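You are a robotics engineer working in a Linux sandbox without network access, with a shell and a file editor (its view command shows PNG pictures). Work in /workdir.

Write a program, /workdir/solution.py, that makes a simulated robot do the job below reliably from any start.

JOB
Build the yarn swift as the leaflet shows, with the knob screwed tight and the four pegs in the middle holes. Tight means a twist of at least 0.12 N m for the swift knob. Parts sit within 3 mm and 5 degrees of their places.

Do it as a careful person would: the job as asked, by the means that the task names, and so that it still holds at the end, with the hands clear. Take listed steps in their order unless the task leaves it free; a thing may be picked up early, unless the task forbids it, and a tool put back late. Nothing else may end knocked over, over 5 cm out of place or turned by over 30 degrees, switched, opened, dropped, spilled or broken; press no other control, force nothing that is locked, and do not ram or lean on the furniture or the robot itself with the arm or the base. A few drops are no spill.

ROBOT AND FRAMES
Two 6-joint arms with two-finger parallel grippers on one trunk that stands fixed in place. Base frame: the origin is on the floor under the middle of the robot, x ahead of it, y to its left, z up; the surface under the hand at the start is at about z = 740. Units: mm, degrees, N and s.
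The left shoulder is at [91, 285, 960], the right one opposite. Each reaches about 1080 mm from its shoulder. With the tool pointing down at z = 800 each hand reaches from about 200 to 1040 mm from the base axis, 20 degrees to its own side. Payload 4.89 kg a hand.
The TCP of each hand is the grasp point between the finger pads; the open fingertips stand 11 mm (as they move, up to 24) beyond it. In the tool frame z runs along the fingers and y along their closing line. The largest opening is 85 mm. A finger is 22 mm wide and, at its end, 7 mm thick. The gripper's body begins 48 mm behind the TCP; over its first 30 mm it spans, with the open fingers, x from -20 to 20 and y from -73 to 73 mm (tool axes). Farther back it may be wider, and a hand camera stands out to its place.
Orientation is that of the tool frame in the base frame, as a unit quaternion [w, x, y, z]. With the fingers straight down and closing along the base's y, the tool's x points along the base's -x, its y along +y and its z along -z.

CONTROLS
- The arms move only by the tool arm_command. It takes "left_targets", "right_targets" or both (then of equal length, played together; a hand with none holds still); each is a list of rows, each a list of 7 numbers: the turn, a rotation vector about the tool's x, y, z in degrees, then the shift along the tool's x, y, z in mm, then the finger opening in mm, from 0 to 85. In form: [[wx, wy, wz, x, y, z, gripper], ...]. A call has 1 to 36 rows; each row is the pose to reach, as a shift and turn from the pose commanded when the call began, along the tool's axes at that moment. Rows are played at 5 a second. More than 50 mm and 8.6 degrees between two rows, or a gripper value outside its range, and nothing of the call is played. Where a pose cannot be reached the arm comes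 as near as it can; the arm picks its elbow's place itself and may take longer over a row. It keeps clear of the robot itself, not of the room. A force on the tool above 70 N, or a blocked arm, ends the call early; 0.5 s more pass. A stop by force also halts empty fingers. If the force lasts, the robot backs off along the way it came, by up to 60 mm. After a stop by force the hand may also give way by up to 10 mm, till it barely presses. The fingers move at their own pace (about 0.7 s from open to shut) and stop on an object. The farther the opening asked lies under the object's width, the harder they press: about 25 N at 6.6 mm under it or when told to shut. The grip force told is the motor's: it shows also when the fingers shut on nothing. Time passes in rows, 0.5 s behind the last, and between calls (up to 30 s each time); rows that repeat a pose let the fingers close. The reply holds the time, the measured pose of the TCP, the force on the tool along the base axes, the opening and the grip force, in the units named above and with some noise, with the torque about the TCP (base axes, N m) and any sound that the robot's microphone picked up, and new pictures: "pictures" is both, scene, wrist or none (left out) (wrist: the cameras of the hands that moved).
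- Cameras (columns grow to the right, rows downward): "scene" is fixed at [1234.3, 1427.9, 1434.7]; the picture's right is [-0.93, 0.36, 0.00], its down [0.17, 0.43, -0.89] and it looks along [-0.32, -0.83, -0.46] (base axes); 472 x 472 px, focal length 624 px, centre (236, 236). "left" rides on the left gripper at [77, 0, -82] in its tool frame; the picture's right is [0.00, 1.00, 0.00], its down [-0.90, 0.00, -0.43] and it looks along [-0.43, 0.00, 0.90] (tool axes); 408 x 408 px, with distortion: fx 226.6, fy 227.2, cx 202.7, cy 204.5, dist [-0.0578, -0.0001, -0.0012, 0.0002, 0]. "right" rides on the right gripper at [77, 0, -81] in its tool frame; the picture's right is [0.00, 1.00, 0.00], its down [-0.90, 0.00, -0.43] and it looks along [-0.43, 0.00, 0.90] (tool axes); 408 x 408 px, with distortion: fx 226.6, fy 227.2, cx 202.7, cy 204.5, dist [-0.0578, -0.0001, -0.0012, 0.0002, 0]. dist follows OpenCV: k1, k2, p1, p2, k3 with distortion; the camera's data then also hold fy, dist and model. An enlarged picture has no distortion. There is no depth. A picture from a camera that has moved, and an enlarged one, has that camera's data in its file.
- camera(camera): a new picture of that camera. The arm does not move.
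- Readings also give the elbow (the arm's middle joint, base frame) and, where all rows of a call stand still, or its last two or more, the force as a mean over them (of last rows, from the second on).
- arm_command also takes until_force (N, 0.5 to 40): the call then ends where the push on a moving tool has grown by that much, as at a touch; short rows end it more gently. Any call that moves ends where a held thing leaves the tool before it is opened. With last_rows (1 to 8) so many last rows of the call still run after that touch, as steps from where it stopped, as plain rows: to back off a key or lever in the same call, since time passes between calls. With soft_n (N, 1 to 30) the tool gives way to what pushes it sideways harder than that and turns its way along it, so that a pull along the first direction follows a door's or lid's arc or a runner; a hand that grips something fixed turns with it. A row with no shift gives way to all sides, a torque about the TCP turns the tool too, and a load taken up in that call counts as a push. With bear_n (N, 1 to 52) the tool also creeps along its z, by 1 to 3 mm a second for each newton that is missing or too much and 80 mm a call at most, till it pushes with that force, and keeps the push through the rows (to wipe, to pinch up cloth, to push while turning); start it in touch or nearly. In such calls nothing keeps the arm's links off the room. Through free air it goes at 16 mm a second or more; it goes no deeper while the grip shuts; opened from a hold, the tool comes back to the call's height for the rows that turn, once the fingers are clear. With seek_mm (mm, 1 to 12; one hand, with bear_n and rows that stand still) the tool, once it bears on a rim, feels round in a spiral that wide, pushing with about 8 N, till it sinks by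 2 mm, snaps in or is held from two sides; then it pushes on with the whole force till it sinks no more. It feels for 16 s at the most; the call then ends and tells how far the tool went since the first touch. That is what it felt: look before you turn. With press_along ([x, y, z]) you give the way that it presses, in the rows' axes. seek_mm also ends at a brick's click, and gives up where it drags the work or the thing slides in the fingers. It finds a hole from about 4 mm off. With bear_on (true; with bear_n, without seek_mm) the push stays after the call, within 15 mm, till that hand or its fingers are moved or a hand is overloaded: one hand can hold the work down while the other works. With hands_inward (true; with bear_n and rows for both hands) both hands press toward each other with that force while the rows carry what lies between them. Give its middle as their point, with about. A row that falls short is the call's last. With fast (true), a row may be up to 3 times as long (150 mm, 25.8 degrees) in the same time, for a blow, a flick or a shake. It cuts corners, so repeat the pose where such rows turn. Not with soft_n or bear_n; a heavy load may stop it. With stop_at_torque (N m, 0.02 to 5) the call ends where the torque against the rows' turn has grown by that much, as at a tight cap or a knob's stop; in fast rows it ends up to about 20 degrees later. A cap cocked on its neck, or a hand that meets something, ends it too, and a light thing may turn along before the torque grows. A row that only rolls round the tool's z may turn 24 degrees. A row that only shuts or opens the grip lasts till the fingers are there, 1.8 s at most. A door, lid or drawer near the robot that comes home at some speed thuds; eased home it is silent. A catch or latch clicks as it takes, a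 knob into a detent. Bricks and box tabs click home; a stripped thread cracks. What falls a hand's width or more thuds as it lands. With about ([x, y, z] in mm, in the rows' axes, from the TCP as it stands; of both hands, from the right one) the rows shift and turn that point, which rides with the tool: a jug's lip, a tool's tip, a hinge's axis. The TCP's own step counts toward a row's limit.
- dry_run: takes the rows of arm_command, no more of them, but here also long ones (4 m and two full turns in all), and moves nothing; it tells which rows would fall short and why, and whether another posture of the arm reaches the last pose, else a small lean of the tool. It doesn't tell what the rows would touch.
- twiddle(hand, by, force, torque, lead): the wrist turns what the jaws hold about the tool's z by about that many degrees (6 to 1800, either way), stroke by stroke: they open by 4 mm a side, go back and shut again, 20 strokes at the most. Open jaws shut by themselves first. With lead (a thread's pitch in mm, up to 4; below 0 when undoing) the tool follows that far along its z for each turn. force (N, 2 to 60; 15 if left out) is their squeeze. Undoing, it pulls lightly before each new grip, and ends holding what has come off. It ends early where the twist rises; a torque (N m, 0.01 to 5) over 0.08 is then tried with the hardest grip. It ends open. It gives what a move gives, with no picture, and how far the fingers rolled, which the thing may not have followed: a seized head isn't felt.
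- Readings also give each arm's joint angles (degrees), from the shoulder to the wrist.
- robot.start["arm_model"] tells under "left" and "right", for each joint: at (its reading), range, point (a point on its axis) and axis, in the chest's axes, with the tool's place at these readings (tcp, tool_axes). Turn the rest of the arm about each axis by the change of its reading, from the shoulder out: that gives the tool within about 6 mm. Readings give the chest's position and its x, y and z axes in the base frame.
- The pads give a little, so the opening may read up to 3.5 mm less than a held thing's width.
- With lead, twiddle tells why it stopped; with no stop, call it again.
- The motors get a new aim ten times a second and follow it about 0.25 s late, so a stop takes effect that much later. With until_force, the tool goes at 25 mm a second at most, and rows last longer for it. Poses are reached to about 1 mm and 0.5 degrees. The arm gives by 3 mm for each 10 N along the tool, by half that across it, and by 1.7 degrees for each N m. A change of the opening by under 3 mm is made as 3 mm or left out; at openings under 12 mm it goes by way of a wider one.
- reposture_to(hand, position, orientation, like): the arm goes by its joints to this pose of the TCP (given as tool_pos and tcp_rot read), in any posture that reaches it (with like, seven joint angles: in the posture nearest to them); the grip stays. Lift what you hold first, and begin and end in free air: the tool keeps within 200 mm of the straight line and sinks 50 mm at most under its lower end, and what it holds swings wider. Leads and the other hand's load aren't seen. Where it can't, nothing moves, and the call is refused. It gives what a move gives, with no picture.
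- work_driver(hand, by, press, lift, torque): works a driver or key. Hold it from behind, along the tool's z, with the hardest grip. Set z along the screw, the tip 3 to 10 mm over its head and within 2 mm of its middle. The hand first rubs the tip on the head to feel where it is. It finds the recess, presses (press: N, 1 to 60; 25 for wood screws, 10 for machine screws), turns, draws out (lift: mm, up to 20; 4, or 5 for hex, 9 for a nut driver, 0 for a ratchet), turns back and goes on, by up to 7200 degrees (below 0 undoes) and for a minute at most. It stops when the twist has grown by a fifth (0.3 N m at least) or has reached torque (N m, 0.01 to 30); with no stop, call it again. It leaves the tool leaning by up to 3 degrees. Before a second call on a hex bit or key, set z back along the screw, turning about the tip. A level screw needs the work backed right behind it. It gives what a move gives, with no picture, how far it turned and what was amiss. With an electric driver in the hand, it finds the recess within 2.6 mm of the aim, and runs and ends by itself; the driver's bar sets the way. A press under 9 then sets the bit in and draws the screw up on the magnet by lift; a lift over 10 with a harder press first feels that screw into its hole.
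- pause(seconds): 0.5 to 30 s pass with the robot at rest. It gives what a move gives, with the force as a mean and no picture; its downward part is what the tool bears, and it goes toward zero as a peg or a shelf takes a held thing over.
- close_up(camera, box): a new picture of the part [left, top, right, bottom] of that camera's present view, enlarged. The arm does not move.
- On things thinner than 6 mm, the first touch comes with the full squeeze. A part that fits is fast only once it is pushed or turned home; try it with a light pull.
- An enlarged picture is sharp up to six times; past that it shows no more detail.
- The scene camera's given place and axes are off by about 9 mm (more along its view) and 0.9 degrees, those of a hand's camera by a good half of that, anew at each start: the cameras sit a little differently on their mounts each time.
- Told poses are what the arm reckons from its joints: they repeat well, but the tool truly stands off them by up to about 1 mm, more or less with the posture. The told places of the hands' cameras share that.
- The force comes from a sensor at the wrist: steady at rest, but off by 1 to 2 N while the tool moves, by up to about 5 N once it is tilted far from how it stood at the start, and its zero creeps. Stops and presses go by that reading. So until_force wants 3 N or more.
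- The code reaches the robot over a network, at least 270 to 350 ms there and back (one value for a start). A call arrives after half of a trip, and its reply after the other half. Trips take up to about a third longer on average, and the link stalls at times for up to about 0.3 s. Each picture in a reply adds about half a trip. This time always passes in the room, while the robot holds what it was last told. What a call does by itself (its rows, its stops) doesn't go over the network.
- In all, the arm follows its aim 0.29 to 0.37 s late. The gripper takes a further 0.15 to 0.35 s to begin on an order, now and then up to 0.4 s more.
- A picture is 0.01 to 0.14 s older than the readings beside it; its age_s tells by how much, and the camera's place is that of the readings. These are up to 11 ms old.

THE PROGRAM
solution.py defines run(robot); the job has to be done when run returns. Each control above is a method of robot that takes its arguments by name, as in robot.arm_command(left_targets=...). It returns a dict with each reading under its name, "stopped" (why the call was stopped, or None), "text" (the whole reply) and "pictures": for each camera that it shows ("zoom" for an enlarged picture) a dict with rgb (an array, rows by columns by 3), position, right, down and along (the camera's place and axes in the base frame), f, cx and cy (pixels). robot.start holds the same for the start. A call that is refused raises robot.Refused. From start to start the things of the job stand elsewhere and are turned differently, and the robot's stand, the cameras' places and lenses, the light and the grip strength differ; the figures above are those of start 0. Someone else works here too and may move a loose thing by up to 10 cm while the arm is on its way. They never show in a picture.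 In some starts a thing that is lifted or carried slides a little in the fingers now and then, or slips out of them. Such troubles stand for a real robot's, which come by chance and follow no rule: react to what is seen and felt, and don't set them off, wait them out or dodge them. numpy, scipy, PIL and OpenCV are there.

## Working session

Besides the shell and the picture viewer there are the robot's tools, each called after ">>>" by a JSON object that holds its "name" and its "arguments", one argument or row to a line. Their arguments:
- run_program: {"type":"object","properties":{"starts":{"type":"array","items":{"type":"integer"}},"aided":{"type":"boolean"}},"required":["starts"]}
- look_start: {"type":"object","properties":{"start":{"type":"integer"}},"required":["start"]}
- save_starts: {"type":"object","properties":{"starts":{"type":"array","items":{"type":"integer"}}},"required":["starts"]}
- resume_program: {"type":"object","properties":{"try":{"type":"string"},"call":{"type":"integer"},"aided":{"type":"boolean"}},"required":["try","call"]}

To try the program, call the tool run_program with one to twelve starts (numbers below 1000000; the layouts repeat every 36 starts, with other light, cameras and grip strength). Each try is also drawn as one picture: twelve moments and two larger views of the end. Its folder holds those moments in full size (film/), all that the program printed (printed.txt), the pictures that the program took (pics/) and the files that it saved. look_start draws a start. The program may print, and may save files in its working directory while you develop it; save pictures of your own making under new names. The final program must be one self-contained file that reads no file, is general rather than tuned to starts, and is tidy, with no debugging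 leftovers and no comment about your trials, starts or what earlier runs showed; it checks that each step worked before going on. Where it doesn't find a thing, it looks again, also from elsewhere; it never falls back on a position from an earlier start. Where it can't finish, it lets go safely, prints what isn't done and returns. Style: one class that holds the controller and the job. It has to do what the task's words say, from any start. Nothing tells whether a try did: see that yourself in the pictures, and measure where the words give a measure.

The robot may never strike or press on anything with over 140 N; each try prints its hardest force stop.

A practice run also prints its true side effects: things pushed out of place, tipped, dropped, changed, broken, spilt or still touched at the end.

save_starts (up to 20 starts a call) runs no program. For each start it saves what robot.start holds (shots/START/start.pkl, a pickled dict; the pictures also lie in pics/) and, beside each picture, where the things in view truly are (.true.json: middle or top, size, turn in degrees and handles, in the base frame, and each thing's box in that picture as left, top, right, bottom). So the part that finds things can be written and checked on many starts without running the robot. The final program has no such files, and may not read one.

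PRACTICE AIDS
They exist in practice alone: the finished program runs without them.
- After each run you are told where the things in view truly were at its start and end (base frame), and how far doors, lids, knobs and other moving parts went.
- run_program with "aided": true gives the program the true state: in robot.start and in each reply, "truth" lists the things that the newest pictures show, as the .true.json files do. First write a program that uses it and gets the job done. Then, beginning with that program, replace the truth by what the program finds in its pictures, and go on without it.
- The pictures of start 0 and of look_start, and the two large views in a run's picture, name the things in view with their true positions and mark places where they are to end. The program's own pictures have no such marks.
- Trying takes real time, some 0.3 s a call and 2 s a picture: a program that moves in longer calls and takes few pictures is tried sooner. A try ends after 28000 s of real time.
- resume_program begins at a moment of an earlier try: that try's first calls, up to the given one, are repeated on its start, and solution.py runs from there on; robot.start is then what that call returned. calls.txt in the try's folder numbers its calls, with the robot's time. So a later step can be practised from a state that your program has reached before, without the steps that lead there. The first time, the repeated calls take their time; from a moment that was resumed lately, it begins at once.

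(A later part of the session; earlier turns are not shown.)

```bash
cd /workdir; sed -n 1,480p src/d_job.py
```

```text
    # ------------------------------------------------------------------ looking about

    def look_down(self, point, height=400, side=1):
        """A picture from straight over a point, or from as near to that as the arm gets."""
        point = np.r_[point[:2], self.table + height]
        inward = self.heading(self.bearing(self.shoulder - point))
        for pull in range(0, 900, 15):
            for twist in (135, 150):
                attitude = np.array([self.pan(point) + side * twist, 0, 25])
                eye = point + pull * inward + 0.2 * height * self.heading(attitude[0])
                p = eye - self.axes(attitude) @ [77, 0, -82]
                attitude = self.posture(p, attitude, 5)
                if attitude is not None:
                    self.travel(p, attitude)
                    if not self.held:
                        self.set_fingers(85)
                    return self.look()
        raise RuntimeError('the arm cannot get over the table')

    def sweep(self):
        """Places from which the camera covers the table in front of the left arm."""
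        rows = ((470, -25), (690, -8), (900, 8), (830, -28), (620, -48), (600, 22), (900, 28))
        return [self.shoulder + far * self.heading(way) for far, way in rows]

    def overviews(self, last=None, height=380):
        """Pictures over the place where a thing was last seen, then round it, then of the whole table."""
        if last is not None:
            yield self.look_down(last.p, height)
            yield self.look_down(last.p, 410, -1)
            for way in (0, 120, 240):
                yield self.look_down(last.p + 140 * self.heading(self.pan(last.p) + way + 60))
        for point in self.sweep():
            yield self.look_down(point)

    def take_stock(self, pic):
        """Notes the small parts that a picture shows. Returns the pegs in their board among them."""
        for kind in ('bush', 'collar', 'knob'):
            if kind not in self.built:
                for disc in self.spot_discs(pic, kind)[:1]:
                    if disc.match > 0.75:
                        self.loose[kind] = self.on_support(pic, disc, 15)
        others = [(self.base, 90)] * bool(self.base) + [(peg, 45) for peg in self.seated.values()]
        found = [peg for peg in self.spot_pegs(pic) if all(self.apart(peg, other) > far for other, far in others)]
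        missed = [peg for peg in self.pegs if all(self.apart(peg, other) > 25 for other in found)]
        self.pegs = found + (missed if len(found) < 4 - len(self.seated) else [])
        return found

    def on_support(self, pic, thing, within):
        """The thing moved along its line of sight onto the nearest thing that it can lie on."""
        height = self.SIZE[thing.kind][2] * UP
        z = min((self.table + s for s in self.SUPPORTS), key=lambda z: abs(z - thing.p[2]))
        if abs(z - thing.p[2]) > within or self.tilt(thing) > 1:
            return thing
        return self.thing(thing.kind, self.at_height(pic, thing.p + height, z + height[2]) - height, thing.R)

    def find_base(self):
        for pic in self.overviews(self.base):
            base = self.spot_base(pic)
            if base:
                self.note_swift(base.p)
                return pic
        raise RuntimeError('the base is nowhere to be seen')

    def find_swift(self):
        """Finds the base again, with the arms that are on it."""
        if 'lower arm' in self.built:
            for pic in self.overviews(self.base):
                arms = self.arms_on_seat(pic)
                if arms:
                    self.note_arm(min(arms, key=lambda arm: self.apart(arm, self.base)))
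                    return
        self.find_base()

    def arms_on_seat(self, pic):
        seat = self.table + self.SEAT['lower arm']
        arms = self.spot_arms(self.past(pic, self.seated.values()), seat)
        return [arm for arm in arms if abs(arm.p[2] - seat) < 4.5 and self.tilt(arm) < 3]

    def note_swift(self, p, turn=0):
        """Notes that the spindle stands at p, and that all on it has turned."""
        for thing in (self.base, *self.built.values()):
            thing.p, thing.R = np.r_[p[:2], thing.p[2]], self.turned(turn) @ thing.R
        for hole, peg in self.seated.items():
            peg.p = self.hole(*hole) + self.SHOULDER * UP

    def note_arm(self, arm):
        """Takes a new sighting of one of the arms on the spindle."""
        period = 90 if 'upper arm' in self.built else 180
        turn = self.bearing(self.built['lower arm'].R.T @ arm.R[:, 0])
        self.note_swift(arm.p, (turn + period / 2) % period - period / 2)

    def hole(self, kind, side):
        """The mouth of an arm's middle hole."""
        arm = self.built[kind]
        return arm.p + arm.R @ [135 * side, 0, 18]

    def note_leaflet(self, pic):
        """Marks the leaflet, which leans back from its foot, as something to keep clear of."""
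        ground = self.ground(pic)
        paper = ground.pale & (np.linalg.norm(ground.grid - self.base.p, axis=2) > 100)
        paper = ndimage.binary_fill_holes(ndimage.binary_closing(paper, iterations=3))
        paper = ndimage.binary_opening(paper, iterations=5)
        for thing in self.pegs + list(self.loose.values()):
            labels = ndimage.label(paper)[0]
            near = np.linalg.norm((ground.grid - thing.p)[..., :2], axis=2) < 30
            paper &= ~np.isin(labels, labels[near])
        rise = np.minimum(1.5 * 3 * ndimage.distance_transform_edt(~ground.bare), 260)
        self.leaflet = (ground.grid + rise[..., None] * UP)[::4, ::4][paper[::4, ::4]]

    # ------------------------------------------------------------------ step 1: bearings

    def get_bearings(self):
        """Clears the right hand away, finds the parts, and sights the camera in on the base."""
        self.park_right_hand()
        self.mount = np.zeros(6)
        survey = []
        for point in self.sweep():
            survey.append(self.look_down(point))
            self.base = self.spot_base(survey[-1]) or self.base
            self.take_stock(survey[-1])
            if self.base and len(survey) >= 3:
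                break
        if not self.base:
            raise RuntimeError('the base is nowhere to be seen')
        self.sight_in()
        for pic in survey:
            self.take_stock(pic)
            for arm in self.spot_arms(pic, self.table + 9):
                self.loose.setdefault('lower arm', self.thing('lower arm', arm.p, arm.R))
        self.note_leaflet(self.look_down(self.base.p))

    def park_right_hand(self):
        w, x, y, z = self.reading['right_tcp_rot']
        goal = self.shoulder * [1, -1, 1] + [320, 0, 120]
        shift = Rotation.from_quat([x, y, z, w]).inv().apply(goal - self.reading['right_tool_pos'])
        count = int(np.linalg.norm(shift) / 40) + 1
        if count > 1:
            rows = [[0, 0, 0, *map(float, shift * k / count), 85] for k in range(1, count + 1)]
            self.reading = self.robot.arm_command(right_targets=rows)

    def sight_in(self):
        """Works out how the camera sits on its mount from five views of base and spindle."""
        views, points = [], self.obstacles()
        pan = self.pan(self.base.p)
        for back, height, yaw, lean in ((0, 130, 150, 30), (25, 200, 80, 0), (0, 120, 0, 0),
                                        (45, 160, -70, 0), (60, 190, 20, -20)):
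            offers = [(more + abs(turn), self.base.p + (height + more) * UP - (back + more) * self.heading(pan),
                       (pan + yaw + turn, 0, lean)) for more in (0, 20, 40, 60) for turn in (0, -20, 20)]
            choice = self.best_pose(offers, 85, points, 0)
            if choice:
                self.travel(*choice)
                pic = self.look()
                views += [(pic, 'base'), (self.enlarge(pic, self.base.p + 76 * UP, 24), 'spindle')]
        guesses = []
        for depth in (-12, -6, 0, 6, 12):
            self.mount = np.array([0, 0, depth, 0, 0, 0.0])
            guesses.append(self.fit(views[::2], self.base, (20, 20, 3, 0, 0, 0), 35, calibrate=True))
        base = max(guesses, key=lambda guess: guess.match)
        self.mount = base.mount
        base = self.fit(views, base, (5, 5, 3, 0, 0, 0), 2.5, calibrate=True)
        if len(views) < 8 or base.match < 0.55 or abs(base.p[2] - self.table) > 12:
            raise RuntimeError('the views of the base do not agree')
        self.mount, self.table, self.base = base.mount, base.p[2], self.thing('base', base.p)

    def beside_the_cross(self):
        """Points on the things that will still stand about once the arms are on the spindle."""
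        return self.obstacles(self.base, *self.built.values(), *map(self.loose.get, ('bush', *self.ARMS)))

    def site_cost(self, centre):
        """How awkward it would be to build the swift with its spindle here."""
        points = self.beside_the_cross()
        turning = max(self.awkwardness(centre + 110 * UP, (self.pan(centre) + twist, 0, 0), 60, points, 90)
                      for twist in range(-150, 151, 50))
        return turning if np.isinf(turning) else turning + min(self.cross_costs(centre, range(0, 360, 10)))

    def make_room(self):
        """Slides the base by its spindle to a better place nearby, if it stands in an awkward one."""
        here = self.site_cost(self.base.p)
        if here < self.AWKWARD:
            return
        ground = self.ground(self.look_down(self.base.p))
        own = np.linalg.norm(ground.grid - self.base.p, axis=2) < 100
        room = self.depth_in(ground, ~ground.covered | own)
        shifts = [far * self.heading(way) for far in (20, 40, 65, 90, 120) for way in range(0, 360, 30)]
        sites = [(self.site_cost(self.base.p + shift) + np.linalg.norm(shift) / 6, shift)
                 for shift in shifts if min(room(self.base.p + np.outer([0.5, 1], shift))) > 84]
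        cost, shift = min(sites, key=lambda site: site[0], default=(np.inf, None))
        if cost >= here:
            return
        self.put_back()
        self.find_base()
        top, offers = self.base.p + 70 * UP, []
        for yaw, lean in itertools.product(range(0, 360, 15), (0, 20, 40)):
            offers.append((lean / 5, top - 12 * self.axes((yaw, 0, lean))[:, 2], (yaw, 0, lean)))
        choice = self.best_pose(offers, 34, self.obstacles(self.base, *self.built.values()), 45)
        if not choice:
            raise RuntimeError('the base is out of reach')
        p, attitude = choice
        self.set_fingers(34)
        self.travel(p + 45 * UP, attitude)
        if not self.check_spindle(self.look()):
            raise RuntimeError('the spindle cannot be made out')
        self.take(self.thing('spindle', self.base.p), p + self.base.p + 70 * UP - top, attitude)
        try:
            self.move(self.pose()[0] + shift + 1.5 * UP, pace=4, until_force=15)
        finally:
            self.held = None
            self.set_fingers(34)
            self.lift(45, pace=20)
            self.loose.pop('spindle', None)
        self.base.p = self.base.p + shift
        self.note_leaflet(self.find_base())

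    # ------------------------------------------------------------------ fetching parts

    def fetch_disc(self, kind):
        """Finds the bush, collar or knob, stands it up if it has fallen over, and takes it from above."""
        for _ in range(5):
            disc, pic = self.find_disc(kind)
            if self.tilt(disc) > 1:
                self.right_disc(disc)
            else:
                self.take_disc(disc, pic)
            if self.held and kind == 'knob' and self.held.R[2, 2] > -0.99:
                self.set_aside()
            if self.held:
                return
        raise RuntimeError(f'the {kind} cannot be picked up')

    def take_disc(self, disc, first):
        kind, offers = disc.kind, []
        _, width, height = self.SIZE[kind]
        for yaw, lean in itertools.product(range(0, 360, 10), (0, 15, 30)):
            along = self.axes((yaw, 0, lean))[:, 2]
            sink = 1.5 + max(height - 16, 0) + 11 * np.sin(np.radians(lean))
            p = disc.p + sink * UP - self.fingertip(width) * along + 0.35 * height * along * [1, 1, 0]
            offers.append((2 * lean, p, (yaw, 0, lean)))
        choice = self.best_pose(offers, width + 16, self.obstacles(disc), 45)
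        if not choice:
            self.nudge(disc)
            return
        p, attitude = choice
        self.set_fingers(width + 16)
        self.travel(p + 45 * UP, attitude)
        close = self.enlarge(self.look(), disc.p + height * UP, width / 2 + 12)
        near = self.fit([(close, kind)], disc, (5, 5, 3, 0, 0, 0), 10)
        if near.match < 0.7:
            raise RuntimeError(f'the {kind} is no longer where it was')
        both = self.fit([(first, kind), (close, kind)], near, (5, 5, 5, 0, 0, 0), 2)
        near = self.on_support(close, both if both.match > 0.6 else near, 3)
        near = self.fit([(close, kind)], near, (2, 2, 0, 0, 0, 0), 2)
        self.take(near, p + near.p - disc.p, attitude)
        self.lift(35, pace=15, rest=0)

    def find_disc(self, kind):
        """The bush, collar or knob, and the close-up that showed it."""
        _, width, height = self.SIZE[kind]
        for pic in self.overviews(self.loose.get(kind), 330):
            self.take_stock(pic)
            for disc in self.disc_guesses(pic, kind):
                close = self.enlarge(pic, disc.p + height * UP, width)
                flat = self.fit([(close, kind)], disc, (5, 5, 10, 0, 0, 0), 4)
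                if kind == 'knob' or flat.match < 0.78:
                    fallen = self.fit_fallen_disc(close, disc)
                    if self.tilt(fallen) > 8 and fallen.match > max(0.65, flat.match * (self.tilt(fallen) < 135)):
                        fallen = self.measure_fallen(fallen, close)
                        if fallen:
                            return fallen, close
                        break
                if flat.match >= 0.78 and -12 < flat.p[2] - self.table < 85:
                    self.loose[kind] = self.on_support(close, flat, 6)
                    return self.loose[kind], close
        raise RuntimeError(f'the {kind} is nowhere to be seen')

    def find_arm(self, kind):
        """Notes the loose arms. Returns the one asked for, and the picture that showed it."""
        seat = self.thing('arm', self.base.p + self.SEAT['lower arm'] * UP)
        for pic in self.overviews(self.loose.get(kind)):
            seen = {}
            for arm in self.spot_arms(pic, self.table + 9) + self.spot_arms(pic, seat.p[2]):
                if 'lower arm' not in self.built or self.apart(arm, seat) > 8 or arm.p[2] > seat.p[2] + 4.5:
                    if all(self.apart(arm, other) > 15 for other in seen.values()):
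                        arm.kind = self.notch_side(pic, arm)
                        seen[arm.kind] = self.on_support(pic, arm, 4.5)
            self.loose.update((name, arm) for name, arm in seen.items() if name not in self.built)
            if kind in seen:
                return seen[kind], pic
        raise RuntimeError(f'the {kind} is nowhere to be seen')

    def arm_hold(self, arm, side, offset, roll, lean):
        """The pose of the hand on an arm, offset from its middle, the fingers pointing to that."""
        R = self.axes((90 + 90 * side, roll, lean))
        tips = np.vstack([self.corners([(-11, 11), (-gap / 2 - 7, gap / 2 + 7), [self.fingertip(gap)]])
                          for gap in (32, 46)])
        rise = -(tips @ R[2]).min() - 8
        way = side * arm.R[:, 0]
        return (arm.p + arm.R @ ([-offset * side, 0, 9] + R[:, 2] * rise / R[2, 2]),
                np.array([self.bearing(way) + 180, roll, lean + np.degrees(np.arcsin(way[2]))]))

    def in_reach(self, arm):
        return any(self.posture(*self.arm_hold(arm, side, 34, 0, 30), spare=22) is not None for side in (1, -1))

    def best_arm_hold(self, arm, offsets, rolls, leans, points=None):
        manners = itertools.product((1, -1), offsets, rolls, leans)
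        offers = [(m[1] / 15 + 2 * abs(m[2]) + (m[3] - 30) / 3, *self.arm_hold(arm, *m), m) for m in manners]
        return self.best_pose(offers, 46, self.obstacles(arm) if points is None else points, 45)

    def take_arm(self, arm, hold):
        p, attitude, manner = hold
        lies_flat = arm.p[2] < self.table + 21 and self.tilt(arm) < 1
        self.set_fingers(46)
        self.travel(p + 45 * UP, attitude)
        near = self.fit([(self.look(), arm.kind)], arm, (5, 5, 4, 0, 0 if lies_flat else 3, 2), 10)
        if near.pieces < 3:
            raise RuntimeError(f'the {arm.kind} is no longer where it was')
        if lies_flat and abs(near.p[2] - arm.p[2]) < 3:
            near.p[2] = arm.p[2]
        p, exact = self.arm_hold(near, *manner)
        self.take(near, p, attitude + (exact - attitude + 180) % 360 - 180)

    def fetch_arm(self, kind):
        """Picks an arm up beside its notch, having laid it better first if the hand cannot get there."""
        for _ in range(4):
            arm, pic = self.find_arm(kind)
            hold = self.best_arm_hold(arm, [34], [0], (30, 35))
            if hold:
                self.take_arm(arm, hold)
                self.lift(40, pace=12, rest=0)
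                return
            place = None if self.in_reach(arm) else self.nearer_place(arm, self.ground(pic))
            other = self.loose.get(self.ARMS[kind == 'lower arm'])
            if not place:
                self.shift_arm(arm, self.free_place(arm))
            elif other and self.arm_distance(place, other) < 25:
                self.shift_arm(other, self.free_place(other, place))
            else:
                self.shift_arm(arm, place)
        raise RuntimeError(f'the {kind} cannot be brought into reach')

    def arm_distance(self, arm, other):
        edges = other.p + self.corners([np.linspace(-190, 190, 39), (-16, 16), [9]]) @ other.R.T
        return self.box_distance((edges - arm.p) @ arm.R, ((-190, 190), (-16, 16), (-99, 99)))

    def shifted(self, arm, across, along, turn=0):
        """The arm moved toward the robot, across its length and along it, and laid level."""
        R = self.turned(self.bearing(arm.R[:, 0]))
        toward = np.sign(R.T @ (self.shoulder - arm.p))
        return self.thing(arm.kind, arm.p + R @ ([along, across, 0] * toward), self.turned(turn) @ R)

    def nearer_place(self, arm, ground):
        """The nearest place on the same surface where the arm can be taken by its middle, or None."""
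        on_board = arm.p[2] > self.table + 4
        surface = ground.grid[ground.covered if on_board else ground.bare]
        for across, along in sorted(itertools.product(range(0, 161, 10), range(0, 101, 10)), key=np.linalg.norm):
            place = self.shifted(arm, across, along)
            if (across or along) and self.in_reach(place):
                under = abs((surface - place.p) @ place.R)
                if not across or ((under[:, 0] < 60) & (under[:, 1] < 20)).sum() > 0.85 * 120 * 40 / 9:
                    return place
        return None

    def free_place(self, arm, wanted=None):
        """Bare table where an arm can wait, in reach and out of the way of the place wanted."""
        ground = self.ground(self.look_down((arm.p + self.base.p) / 2, 420))
        free, bare = self.depth_in(ground, ~ground.covered), self.depth_in(ground, ground.bare)
        stations = np.linspace(-190, 190, 39)
        places = []
        for across, along, turn in itertools.product(range(-240, 241, 8), range(-180, 181, 20),
                                                     (0, -6, 6, -12, 12, -30, 30, -60, 60, 90)):
            place = self.shifted(arm, across, along, turn)
            place.p[2] = self.table
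            line = place.p + np.outer(stations, place.R[:, 0])
            room = (free(line) - np.where(abs(stations) < 95, 34, 16)).min()
            if room > 2 and bare(line[11:-11]).min() > 12:
                from_base = np.linalg.norm(line - self.base.p, axis=1).min()
                cost = 0.05 * (abs(along) + abs(across)) + 0.3 * abs(turn) - 5 * min(room, 14) - 0.3 * min(from_base, 200)
                places.append((cost, place))
        others = self.obstacles(arm)
        for _, place in sorted(places, key=lambda place: place[0]):
            if self.in_reach(place) and (not wanted or self.arm_distance(place, wanted) > 30):
                if self.best_arm_hold(place, [34], [0], (30, 35), others):
                    return place
        raise RuntimeError(f'there is no room to lay the {arm.kind} aside')

    def shift_arm(self, arm, place):
        """Carries an arm to a place; one that can only be held by its end is slid there."""
        hold = self.best_arm_hold(arm, (34, 55, 75), range(-8, 9, 2), (30, 35))
        if hold:
            self.take_arm(arm, hold)
            self.lift(30, pace=12, rest=0)
            self.put_down(*self.arm_hold(place, *hold[2]))
            return
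        hold = self.best_arm_hold(arm, (75, 110, 150, 170), range(-20, 21, 2), (30, 40))
        if not hold:
            raise RuntimeError(f'the {arm.kind} is out of reach')
        self.take_arm(arm, hold)
        self.move(self.pose()[0] + (place.p - arm.p) * [1, 1, 0] + UP, pace=5, until_force=12)
        self.loose[arm.kind] = self.thing(arm.kind, np.r_[self.release().p[:2], place.p[2]], arm.R)

    # ------------------------------------------------------------------ steps 2 to 6: the spindle

    def check_load(self, pic):
        """Measures how the load lies in the fingers now, for it may have slid."""
        load = self.in_hand()
        _, width, height = self.SIZE[load.kind]
        if load.kind in self.ARMS:
            seen = self.fit([(pic, load.kind)], load, (5, 0.5, 3, 0, 3, 0.3), 10, held=True)
            sure = seen.pieces >= 2
        else:
            views = [(self.enlarge(pic, load.p + height * UP, width / 2 + 10), load.kind)]
            seen = self.fit(views, load, (1, 0.5, 1, 0, 0, 0), 8, held=True)
            if seen.match < 0.7:
                tilted = self.fit(views, seen, (4, 0.5, 4, 1, 8, 0), 8, held=True)
                seen = tilted if tilted.match > seen.match + 0.1 else seen
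            sure = seen.match > 0.5
        if sure:
            self.note_in_hand(seen)

    def fit_built_arms(self, pic):
        return [self.fit([(pic, 'arm')], self.built[kind], (5, 5, 0.8, 0, 0, 3), 12)
                for kind in self.ARMS if kind in self.built]

    def check_spindle(self, pic):
        """Measures the spindle's place from close by. False if the swift is not where it was."""
        if 'lower arm' in self.built:
            arm = max(self.fit_built_arms(pic), key=lambda arm: arm.pieces)
            if arm.pieces < 3:
                return False
            self.note_arm(arm)
        else:
            base = self.fit([(pic, 'base')], self.base, (5, 5, 0, 0, 0, 0), 12)
            if base.match < 0.5:
                return False
            self.note_swift(base.p)
        close = self.enlarge(pic, self.base.p + 76 * UP, 15)
        tip = self.fit([(close, 'spindle')], self.base, (1, 1, 0, 0, 0, 0), 2)
        if tip.match > 0.7:
            self.note_swift(tip.p)
        return True

    def line_up(self, yaws):
        """Brings the load to just over the spindle's tip; yaws() gives the ways the hand may face."""
        aside = [0, 30, 0] if self.held.kind in self.ARMS else [-25, 0, 0]
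        hover = 45 if self.held.kind in self.ARMS else 28
        for _ in range(3):
            tip = self.base.p + self.SPINDLE * UP
            offers = [(cost, *self.carrying(tip - 15 * UP, yaw)) for cost, yaw in yaws()]
            choice = self.best_pose(offers, self.gap(), self.obstacles(self.base), hover + 15)
            if not choice:
                raise RuntimeError('the hand cannot get over the spindle')
            p, attitude = choice
            self.travel(p + (hover + 15) * UP + self.axes(attitude) @ aside, attitude)
            pic = self.look()
            self.check_load(pic)
            if self.check_spindle(pic):
                yaw = attitude[0]
                if self.held.kind == 'upper arm':
                    across = self.bearing(self.in_hand().R.T @ self.built['lower arm'].R[:, 0])
                    yaw = self.attitude()[0] + across % 180 - 90
                p, attitude = self.carrying(self.base.p + (self.SPINDLE + 3) * UP, yaw)
                self.move(p + 12 * UP, attitude, pace=20, rest=0)
                self.settle(p, attitude)
                return
            self.find_swift()
        raise RuntimeError('the spindle cannot be made out')

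    def slide_on(self):
        """Lowers the load down the spindle, feeling for the way where it catches, and lets go."""
        kind = self.held.kind
        seat = self.table + self.SEAT[kind]
        down = [float(x) for x in -self.pose()[1][2]]
        for force, feel in ((4, 0), (8, 0), (8, 3), (8, 2)):
            if feel:
                self.command(np.zeros((8, 6)), bear_n=6, seek_mm=feel, press_along=down)
            if self.in_hand().p[2] > seat + 2:
                self.lift(seat - 3 - self.in_hand().p[2], pace=2.5, until_force=force)
            if self.in_hand().p[2] < seat + (4 if kind != 'bush' else 10):
                break
        if self.in_hand().p[2] > seat + (12 if kind != 'upper arm' else 7):
```

```bash
cd /workdir; sed -n 480,963p src/d_job.py; cat src/e_run.py
```

```text
        if self.in_hand().p[2] > seat + (12 if kind != 'upper arm' else 7):
            raise RuntimeError(f'the {kind} does not go down the spindle')
        self.note_swift(self.release().p)

    def height_on_spindle(self, kind):
        """From over the spindle: how far the bush, collar or knob stands over its seat; inf if it is not there."""
        _, width, height = self.SIZE[kind]
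        self.set_fingers(60)
        pic = self.look()
        if not self.check_spindle(pic):
            raise RuntimeError('the spindle cannot be made out')
        seat = self.thing(kind, self.base.p + self.SEAT[kind] * UP)
        close = self.enlarge(pic, seat.p + height * UP, width / 2 + 12)
        seen = self.fit([(close, kind)], seat, (0.2, 0.2, 8, 0, 0, 0), 8)
        return seen.p[2] - seat.p[2] if seen.match > 0.5 and seen.p[2] > seat.p[2] - 6 else np.inf

    def along_arms(self):
        """The ways the hand can face so that its camera sees holes on both sides."""
        if 'upper arm' not in self.built:
            return [(0, yaw) for yaw in range(0, 360, 15)]
        return [(0, self.bearing(self.built['upper arm'].R[:, 0]) + yaw) for yaw in range(0, 360, 90)]

    def go_over_spindle(self, height):
        offers = [(0, self.base.p + height * UP, (yaw, 0, 0)) for _, yaw in self.along_arms()]
        choice = self.best_pose(offers, 60, self.obstacles(), 0)
        if not choice:
            raise RuntimeError('the hand cannot get over the spindle')
        self.travel(*choice)

    def fit_disc(self, kind, again):
        """Steps 2 and 5: the bush or the collar goes on the spindle."""
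        off = np.inf
        if again and not self.held:
            self.find_swift()
        if kind == 'bush':
            self.make_room()
        if again and not self.held:
            self.go_over_spindle(140)
            off = self.height_on_spindle(kind)
        if off > 3.5:
            if not self.held:
                self.fetch_disc(kind)
            self.line_up(self.along_arms)
            self.slide_on()
            self.loose[kind] = self.thing(kind, self.base.p)
            if self.height_on_spindle(kind) > 3.5:
                raise RuntimeError(f'the {kind} is not on its seat')
        self.note_built(kind)

    def note_built(self, kind, R=np.eye(3)):
        self.loose.pop(kind, None)
        self.built[kind] = self.thing(kind, self.base.p + self.SEAT[kind] * UP, R)

    def cross_costs(self, centre, yaws, mate=None):
        """For each yaw of the hand: how awkward it is to lay the first arm so, and its mate across it."""
        points = self.beside_the_cross()
        pickup = mate and self.best_arm_hold(mate, [34], [0], (30, 35), points)
        laying, costs = {}, []
        for yaw in {(yaw + turn) % 360 for yaw in yaws for turn in (0, 90, 270)}:
            arm = self.thing('lower arm', centre + self.SEAT['lower arm'] * UP, self.turned(yaw))
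            laying[yaw] = self.awkwardness(*self.arm_hold(arm, -1, 34, 0, 33), 46, points, 80)
        for yaw in yaws:
            arm = self.thing('lower arm', centre + self.SEAT['lower arm'] * UP, self.turned(yaw))
            local = (points - arm.p) @ arm.R
            room = min(self.box_distance(local, ((-190, 190), (-16, 16), (-30, 130))),
                       self.box_distance(local, ((-16, 16), (-190, 190), (-30, 130))))
            cost = max(30 - room, 0) + 3 * max(12 - room, 0) + min(laying[(yaw + turn) % 360] for turn in (90, 270))
            if mate:
                cost += 2 * max(25 - self.arm_distance(arm, mate), 0)
            if pickup:
                cost += 2 * max(22 - self.clearance(*pickup[:2], 46, self.cloud(arm)), 0)
            costs.append(laying[yaw] + cost)
        return costs

    def arm_ways(self):
        """The ways the hand may face with an arm. The first arm leaves room for the cross and its mate."""
        if 'lower arm' in self.built:
            return [(0, self.bearing(self.built['lower arm'].R[:, 1]) + yaw) for yaw in (0, 180)]
        yaws = range(0, 360, 5)
        return list(zip(self.cross_costs(self.base.p, yaws, self.loose.get('upper arm')), yaws))

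    def arm_is_on(self, kind):
        """Looks, from two sides if need be, whether the arm lies on its seat, and notes it if so."""
        for pic in itertools.islice(self.overviews(self.base), 2):
            arms = [arm for arm in self.arms_on_seat(pic) if self.apart(arm, self.base) < 10]
            if kind == 'lower arm' and arms:
                self.note_swift(arms[0].p)
                self.note_built(kind, self.turned(self.bearing(arms[0].R[:, 0])))
                return True
            if len(arms) == 2 and self.apart(*arms) < 4 and abs(arms[0].R[:, 0] @ arms[1].R[:, 0]) < 0.06:
                self.note_built(kind, self.turned(90) @ self.built['lower arm'].R)
                self.note_arm(arms[0])
                return True
        return False

    def fit_arm(self, kind, again):
        """Steps 3 and 4: the arm with its notch up, then the other one crosswise into it."""
        if again and not self.held:
            self.find_swift()
            if self.arm_is_on(kind):
                return
        if kind == 'lower arm':
            self.make_room()
        if not self.held:
            self.fetch_arm(kind)
        self.line_up(self.arm_ways)
        self.slide_on()
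        if not self.arm_is_on(kind):
            self.loose[kind] = self.thing(kind, self.base.p)
            raise RuntimeError(f'the {kind} is not on its seat')

    def start_knob(self):
        """Turns the knob on to its thread, tries it with a light pull, and only then lets go."""
        pan = self.pan(self.base.p)
        self.line_up(lambda: [way for way in self.along_arms() if 58 < (way[1] - pan) % 360 < 160])
        self.lift(-14, pace=1, until_force=4)
        turns = [[*-8 * k * self.held.R[:, 2], 0, 0, 0] for k in range(1, 27)]
        self.command(turns, bear_n=4, about=[float(x) for x in self.held.p])
        if not self.lift(6, pace=0.7, until_force=3):
            raise RuntimeError('the knob has not caught its thread')
        self.loose['knob'] = self.release()

    def screw_knob(self, again):
        """Step 6: the knob is started on the thread and turned till it is tight."""
        off = np.inf
        if again and not self.held:
            self.find_swift()
            self.go_over_spindle(155)
            off = self.height_on_spindle('knob')
        if off > 9:
            if not self.held:
                self.fetch_disc('knob')
            self.start_knob()
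            self.go_over_spindle(155)
            off = self.height_on_spindle('knob')
            if off > 9:
                raise RuntimeError('the knob is not on its thread')
        knob = self.thing('knob', self.base.p + (self.SEAT['knob'] + max(off, 0)) * UP)
        self.set_fingers(48)
        self.take(knob, knob.p + (7.5 + self.fingertip(32)) * UP, self.attitude() * [1, 0, 0])
        self.held, stopped = None, None
        for _ in range(5):
            self.reading = self.robot.twiddle(hand='left', by=1800, lead=self.PITCH, torque=self.TIGHT)
            self.opening, stopped = self.gap(), self.reading['stopped']
            if stopped:
                break
        self.lift(45, pace=20)
        self.find_swift()
        self.go_over_spindle(155)
        if 'torque asked' not in (stopped or '') or self.height_on_spindle('knob') > 4.5:
            raise RuntimeError('the knob is not screwed tight')
        self.note_built('knob')

    # ------------------------------------------------------------------ step 7: the pegs

    def peg_lean(self, hole):
        """The least lean, camera underneath, with which the hand can stand a peg in this hole."""
        ball, points = hole + self.SHOULDER * UP, self.obstacles()
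        for lean in (0, -8, -16, -24, -30, -36):
            offers = [(0, ball - 6 * self.axes((yaw, 0, lean))[:, 2], (yaw, 0, lean)) for yaw in range(0, 360, 15)]
            choice = self.best_pose(offers, 33, points, 75)
            if choice and self.clearance(*choice, 33, points) > 8:
                return lean
        raise RuntimeError('a peg hole is out of reach')

    def fetch_peg(self, lean):
        """Takes a peg by its ball and draws it out of the board."""
        last = self.thing('peg', np.mean([peg.p for peg in self.pegs], 0)) if self.pegs else None
        for pic in self.overviews(last, 360):
            pegs = sorted(self.take_stock(pic), key=lambda peg: self.apart(peg, self.base))
            if pegs:
                break
        else:
            self.pegs, self.loose['peg'] = [], self.thing('peg', self.base.p)
            raise RuntimeError('no peg is left in the board')
        for peg in pegs:
            offers = [(0, peg.p - 6 * self.axes((yaw, 0, lean))[:, 2], (yaw, 0, lean)) for yaw in range(0, 360, 10)]
            choice = self.best_pose(offers, 38, self.obstacles(peg), 60)
            if choice:
                break
        else:
            raise RuntimeError('the hand cannot get at a peg')
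        p, attitude = choice
        self.set_fingers(38)
        self.travel(p + 45 * UP, attitude)
        close = self.enlarge(self.look(), peg.p - 35 * UP, 50)
        near = self.fit([(close, 'seated peg')], peg, (5, 5, 0.3, 1, 1, 0), 10)
        if near.match < 0.6:
            raise RuntimeError('the peg is no longer where it was')
        self.take(near, p + near.p - peg.p, attitude)
        self.pegs = [other for other in self.pegs if other is not peg]
        if self.lift(24, pace=4, until_force=10):
            raise RuntimeError('the peg does not come out of its board')

    def measure_fallen(self, thing, first):
        """A fallen part, seen in a first close-up, measured from another side too; None if the two disagree."""
        middle, across = self.middle(thing), self.bearing(thing.R[:, 2]) + 90
        asides = [middle + 90 * self.heading(across + turn) for turn in (0, 180)]
        for aside in sorted(asides, key=lambda aside: -np.linalg.norm(aside - first['position'])):
            pic = self.look_down(aside, 290)
            second = self.past_known_things(self.enlarge(pic, middle, 95 if thing.kind == 'peg' else 45))
            if thing.kind == 'peg':
                both = self.fit_fallen_peg([first, second], thing, (0, -20, 20, -40, 40))
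            else:
                views = [(pic, 'fallen ' + thing.kind) for pic in (first, second)]
                both = self.fit(views, thing, (15, 15, 15, 8, 8, 0), 15)
            if both.match > 0.62 and both.worth > (200 if thing.kind == 'peg' else 60):
                self.loose[thing.kind] = self.pointing(thing.kind, both.p, -both.R[:, 2])
                return self.loose[thing.kind]
        return None

    def find_fallen_peg(self):
        """A peg that is neither in the board nor in the swift, or None."""
        for pic in self.overviews(self.loose.pop('peg'), 330):
            self.take_stock(pic)
            for peg in self.spot_fallen_pegs(pic)[:3]:
                close = self.past_known_things(self.enlarge(pic, self.middle(peg), 85))
                peg = self.fit_fallen_peg([close], peg)
                if peg.match > 0.7:
                    peg = self.measure_fallen(peg, close)
                    if peg:
                        return peg
                    break
            if len(self.pegs) + len(self.seated) >= 4:
                break
        return None

    def side_hold(self, thing, station, side, angle, turn=0):
        """The pose of the hand on a fallen part, at a station of its axis and at an angle to that.

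        The part sits as deep between the pads as the surface under it allows.
        """
        width, point = self.SIZE[thing.kind][1], thing.p + station * thing.R[:, 2]
        attitude = np.array([self.bearing(-thing.R[:, 2]) + 90 + 90 * side + turn, 0, side * (self.tilt(thing) - angle)])
        lowest = (thing.p + self.corners(self.box(thing.kind)) @ thing.R.T)[:, 2].min()
        lean = np.radians(attitude[2])
        inset = min(width / 2 - 1, point[2] - lowest - 1, 10) / (abs(np.sin(lean)) + np.cos(lean))
        on_pad = [(inset - 11) * np.sign(round(lean, 1)), 0, self.fingertip(width) - inset]
        return point - self.axes(attitude) @ on_pad, attitude

    def best_side_hold(self, thing, manners, points):
        """The best of manners (cost, station, side, angle); a part on its head can be taken from all sides."""
        turns = range(0, 360, 20) if self.tilt(thing) > 172 else [0]
        offers = [(cost, *self.side_hold(thing, *manner, turn), manner[0]) for cost, *manner in manners for turn in turns]
        return self.best_pose([offer for offer in offers if -46 < offer[2][2] < 56],
                              self.SIZE[thing.kind][1] + 14, points, 45)

    def take_from_side(self, thing, hold):
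        p, attitude, station = hold
        self.set_fingers(self.SIZE[thing.kind][1] + 14)
        self.travel(p + 45 * UP, attitude)
        views = [(self.past_known_things(self.look()), 'peg' if thing.kind == 'peg' else 'fallen ' + thing.kind)]
        near = self.fit(views, thing, (2, 2, 2, 1, 1, 0), 8)
        if near.match < 0.45:
            raise RuntimeError(f'the {thing.kind} is no longer where it was')
        self.take(near, p + near.p - thing.p + station * (near.R - thing.R)[:, 2], attitude)
        self.draw_out()

    def open_mat(self, radius):
        """Middles of bare patches of the mat that are well in reach, the nearest to the hand first."""
        hand = self.pose()[0]
        for point in (self.base.p + 200 * self.heading(self.pan(self.base.p) + turn) for turn in (140, 180, 220)):
            ground = self.ground(self.look_down(point))
            spots = ground.grid[::8, ::8].reshape(-1, 3)
            far = np.linalg.norm((spots - self.shoulder)[:, :2], axis=1)
            spots = spots[(self.depth_in(ground, ground.bare)(spots) > radius) & (far > 480) & (far < 860)]
            yield from spots[np.argsort(np.linalg.norm(spots - hand, axis=1))][:40]

    def set_aside(self, handy=lambda place: True):
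        """Sets the load on the open mat at a handy place: a peg lying, other parts as upright as the hand can."""
        kind, upright = self.held.kind, self.carrying(UP, 0)[1][2]
        leans = [(upright + tilt + 180) % 360 - 180 for tilt in (0, 90, -90, 180) if tilt % 180 or kind != 'peg']
        lean = min(leans, key=lambda lean: max(-45 - lean, lean - 55, 0))
        body = self.held.p + self.corners(self.box(kind)) @ self.held.R.T
        for spot, yaw in ((spot, yaw) for spot in self.open_mat(70 if kind == 'peg' else 50) for yaw in range(0, 360, 30)):
            attitude = np.array([yaw, 0, np.clip(lean, -42, 52)])
            R = self.axes(attitude)
            p = spot - np.r_[(R @ body.mean(0))[:2], (body @ R[2]).min()]
            if self.awkwardness(p, attitude, self.gap() + 14, self.obstacles(), 45) < 5:
                if handy(self.thing(kind, p + R @ self.held.p, R @ self.held.R)):
                    self.put_down(p, attitude)
                    return
        raise RuntimeError(f'there is no room to set the {kind} down')

    def nudge(self, thing):
        """Pushes a part that the fingers cannot get round toward more room, with their shut tips."""
        ground = self.ground(self.look_down(thing.p))
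        on_table = self.depth_in(ground, ground.bare | ground.covered)
        body = thing.p + self.corners(self.box(thing.kind)) @ thing.R.T
        others, centre = self.obstacles(thing), np.r_[self.middle(thing)[:2], body[:, 2].min()]
        beside = others[(others[:, 2] > centre[2] + 3) & (others[:, 2] < centre[2] + 130)]
        offers = []
        for way in range(0, 360, 20):
            push = self.heading(way)
            start, end = centre - (((centre - body) @ push).max() + 14) * push, centre + 25 * push
            rooms = [np.linalg.norm((beside - centre - far * push)[:, :2], axis=1).min(initial=70) for far in (0, 20, 50)]
            if rooms[1] > rooms[0] - 2 and on_table(centre + 50 * push) > min(on_table(centre), 60):
                for yaw, lean in itertools.product(range(0, 360, 30), (0, 20, 40, -20)):
                    R = self.axes((yaw, 0, lean))
                    tips = (3 + 11 * abs(R[2, 0])) * UP - self.fingertip(0) * R[:, 2]
                    if all(self.clearance(q + tips, (yaw, 0, lean), 0, others) > 2 for q in np.linspace(start, end, 4)):
                        cost = abs(lean) / 5 - rooms[2] - 15 * abs(R[:, 1] @ push)
                        offers.append((cost + 100, start + tips, (yaw, 0, lean), end + tips))
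        choice = self.best_pose(offers, 0, others, 45)
        if not choice:
            raise RuntimeError(f'the hand cannot get at the {thing.kind}')
        p, attitude, end = choice
        self.set_fingers(0)
        self.travel(p + 45 * UP, attitude)
        if self.move(p, attitude, pace=5, until_force=4):
            self.lift(2)
        self.move(self.pose()[0] + end - p, pace=3, until_force=6)
        self.lift(45, pace=6, until_force=10)

    def right_disc(self, disc):
        """Turns a fallen bush, collar or knob upright, or by a quarter turn at least if it lies on its head."""
        station = self.SIZE[disc.kind][2] / 2 + 6 * (disc.kind == 'knob' and self.tilt(disc) < 135)
        manners = [(100 * ((angle + 40 + 5 * side) // 90) + abs(angle - self.tilt(disc)) / 5 + 3 * (side < 0),
                    station, side, angle) for side in (1, -1) for angle in range(0, 181, 10)]
        hold = self.best_side_hold(disc, manners, self.obstacles(disc))
        if not hold:
            self.nudge(disc)
            return
        self.take_from_side(disc, hold)
        self.set_aside(lambda place: self.tilt(place) < 20 or self.best_side_hold(
            place, [(0, station, 1, self.tilt(place) - 50)], self.obstacles()))

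    def fetch_fallen_peg(self):
        """Takes a fallen peg by its ball, aslant, so that the hand can stand it up; lays it handier first if need be."""
        aslant = [(angle - 40, 0, 1, angle) for angle in (40, 45, 50)]
        for _ in range(3):
            peg = self.find_fallen_peg()
            if not peg:
                return
            points = self.obstacles(peg)
            hold = self.best_side_hold(peg, aslant + [(5, 0, 1, angle) for angle in (0, 15, 30)], points)
            if hold:
                self.take_from_side(peg, hold)
                return
            manners = [(abs(station + 50) / 10 + abs(angle - 90) / 5, station, side, angle) for station, side, angle
                       in itertools.product((0, -30, -50, -70, -90), (1, -1), (90, 70, 110, 50, 130))]
            hold = self.best_side_hold(peg, manners, points)
            if hold:
                self.take_from_side(peg, hold)
                self.set_aside(lambda place: self.best_side_hold(place, aslant, points))
            else:
                self.nudge(peg)

    def check_peg(self, pic):
        """Measures how the peg hangs in the fingers, for it may have slid or swung. False if it is not made out."""
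        def trial(peg, slide=0, roll=0, pitch=0):
            turn = Rotation.from_euler('xy', [roll, pitch], degrees=True).as_matrix()
            guess = self.thing('peg', peg.p - slide * UP, peg.R @ turn)
            return self.fit([(pic, 'peg')], guess, (0.5, 0.3, 2, 2, 2, 0), 0, held=True)

        peg = trial(self.in_hand())
        for change, span in (('roll', 24), ('slide', 14), ('pitch', 30)) * 2:
            if peg.match < 0.8:
                peg = max((trial(peg, **{change: by}) for by in range(-span, span + 1, 2)), key=lambda peg: peg.worth)
        sure = peg.match > 0.55 and peg.worth > 30
        if sure:
            self.note_in_hand(peg)
        return sure

    def aim_peg(self, hole):
        """Measures the peg's tip and the hole in one close-up from just over it. Returns the hand's yaw."""
        for _ in range(4):
            ball = self.hole(*hole) + self.SHOULDER * UP
            offers = [(0, *self.carrying(ball, yaw)) for yaw in range(0, 360, 10)]
            choice = self.best_pose(offers, 33, self.obstacles(), 45)
            if not choice:
                self.put_back()
                raise RuntimeError('the hand cannot get over the peg hole')
            p, attitude = choice
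            self.travel(p + 42 * UP + 10 * self.heading(attitude[0]), attitude)
            pic = self.look()
            if not self.check_peg(pic) or self.tilt(self.in_hand()) > 3:
                continue
            arm = max(self.fit_built_arms(pic), key=lambda arm: arm.pieces + 2 * (arm.kind == hole[0]))
            if arm.pieces >= 2:
                self.note_arm(arm)
                close = self.enlarge(pic, self.hole(*hole) + 12 * UP, 52)
                peg = self.fit([(pic, 'peg'), (close, 'peg')], self.in_hand(), (0, 0, 2, 2, 3, 0), 5, held=True)
                arm = self.fit([(close, 'arm')], self.built[hole[0]], (1, 1, 0.3, 0, 0, 0.7), 5)
                if peg.match > 0.5 and arm.pieces:
                    self.note_in_hand(peg)
                    self.note_arm(arm)
                    return attitude[0]
            self.find_swift()
        raise RuntimeError('the peg and its hole cannot be made out')

    def peg_stands(self, pic, hole):
        """Looks whether a peg stands fully in the hole, and notes it if so."""
        goal = self.thing('peg', self.hole(*hole) + self.SHOULDER * UP)
        close = self.enlarge(pic, goal.p - 40 * UP, 60)
        peg = self.fit([(close, 'seated peg')], goal, (3, 3, 3, 2, 2, 0), 8)
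        foot = peg.p - self.SHOULDER * peg.R[:, 2]
        if peg.match > 0.6 and np.linalg.norm(foot - self.hole(*hole)) < 6 and peg.R[2, 2] > 0.995:
            self.seated[hole] = goal
        return hole in self.seated

    def fit_peg(self, count, again):
        """Step 7, till so many pegs stand in middle holes."""
        if again and not self.held:
            self.find_swift()
            for pic in itertools.islice(self.overviews(self.base), 2):
                for hole in self.empty_holes():
                    self.peg_stands(pic, hole)
        if len(self.seated) >= count:
            self.loose.pop('peg', None)
            return
        hole = max(self.empty_holes(), key=lambda hole: np.linalg.norm(self.hole(*hole) - self.shoulder))
        if not self.held and 'peg' in self.loose:
            self.fetch_fallen_peg()
        if not self.held:
            self.fetch_peg(self.peg_lean(self.hole(*hole)))
        yaw = self.aim_peg(hole)
        mouth = self.hole(*hole)
        for aside in (0, 2.5, -2.5):
            self.settle(*self.carrying(mouth + (self.TIP + 4) * UP + aside * self.heading(yaw), yaw))
            if not self.lift(-29, pace=2, until_force=4):
                raise RuntimeError('the peg has missed the arm')
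            if 7 < self.in_hand().p[2] - mouth[2] - self.SHOULDER < 13:
                self.lift(-14, pace=1.5, until_force=8)
            if self.in_hand().p[2] - mouth[2] - self.SHOULDER < 7:
                break
            self.lift(4)
        else:
            raise RuntimeError('the peg does not go into its hole')
        self.release(50)
        if not self.peg_stands(self.look(), hole):
            self.loose['peg'] = self.thing('peg', np.r_[mouth[:2], self.table])
            raise RuntimeError('the peg does not stand in its hole')

    def empty_holes(self):
        return [hole for hole in itertools.product(self.ARMS, (1, -1)) if hole not in self.seated]

    # ------------------------------------------------------------------ the job

    def attempt(self, name, step):
        """Runs a step, and again after trouble. True once it has worked."""
        self.bumps = []
        for count in range(self.TRIES):
            try:
                if count:
                    self.draw_back()
                if count % 3 == 2:
                    self.put_back()
                step(count > 0)
                print(f'done: {name}')
                return True
            except (RuntimeError, self.robot.Refused) as trouble:
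                print(f'{name}: {trouble}')
        return False

    def draw_back(self):
        """Rises clear of whatever the hand was at."""
        if not self.held and self.gap() < 10:
            self.set_fingers(30)
        height = self.table + (130 if not self.held or self.held.kind != 'peg' else 215) - self.pose()[0][2]
        if height > 0:
            self.lift(height, pace=4, until_force=10)

    def build(self):
        steps = [('finding the parts', lambda again: self.get_bearings()),
                 ('bush on the spindle', partial(self.fit_disc, 'bush')),
                 ('lower arm on the spindle', partial(self.fit_arm, 'lower arm')),
                 ('upper arm crosswise', partial(self.fit_arm, 'upper arm')),
                 ('collar on the spindle', partial(self.fit_disc, 'collar')),
                 ('knob screwed tight', self.screw_knob)]
        steps += [(f'peg {count} in a middle hole', partial(self.fit_peg, count)) for count in range(1, 5)]
        while steps and self.attempt(*steps[0]):
            steps.pop(0)
        self.attempt('hands clear', self.withdraw)
        print('not done: ' + '; '.join(name for name, _ in steps) if steps else 'The swift is built.')

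    def withdraw(self, again):
        """Puts back what the hand still holds, or failing that sets it down, and takes the hand away."""
        self.draw_back()
        if self.held and again:
            self.lift(self.table - self.pose()[0][2], pace=4, until_force=4)
            self.release()
        self.put_back()
        self.look_down(self.sweep()[0])


def run(robot):
    SwiftBuilder(robot).build()
```

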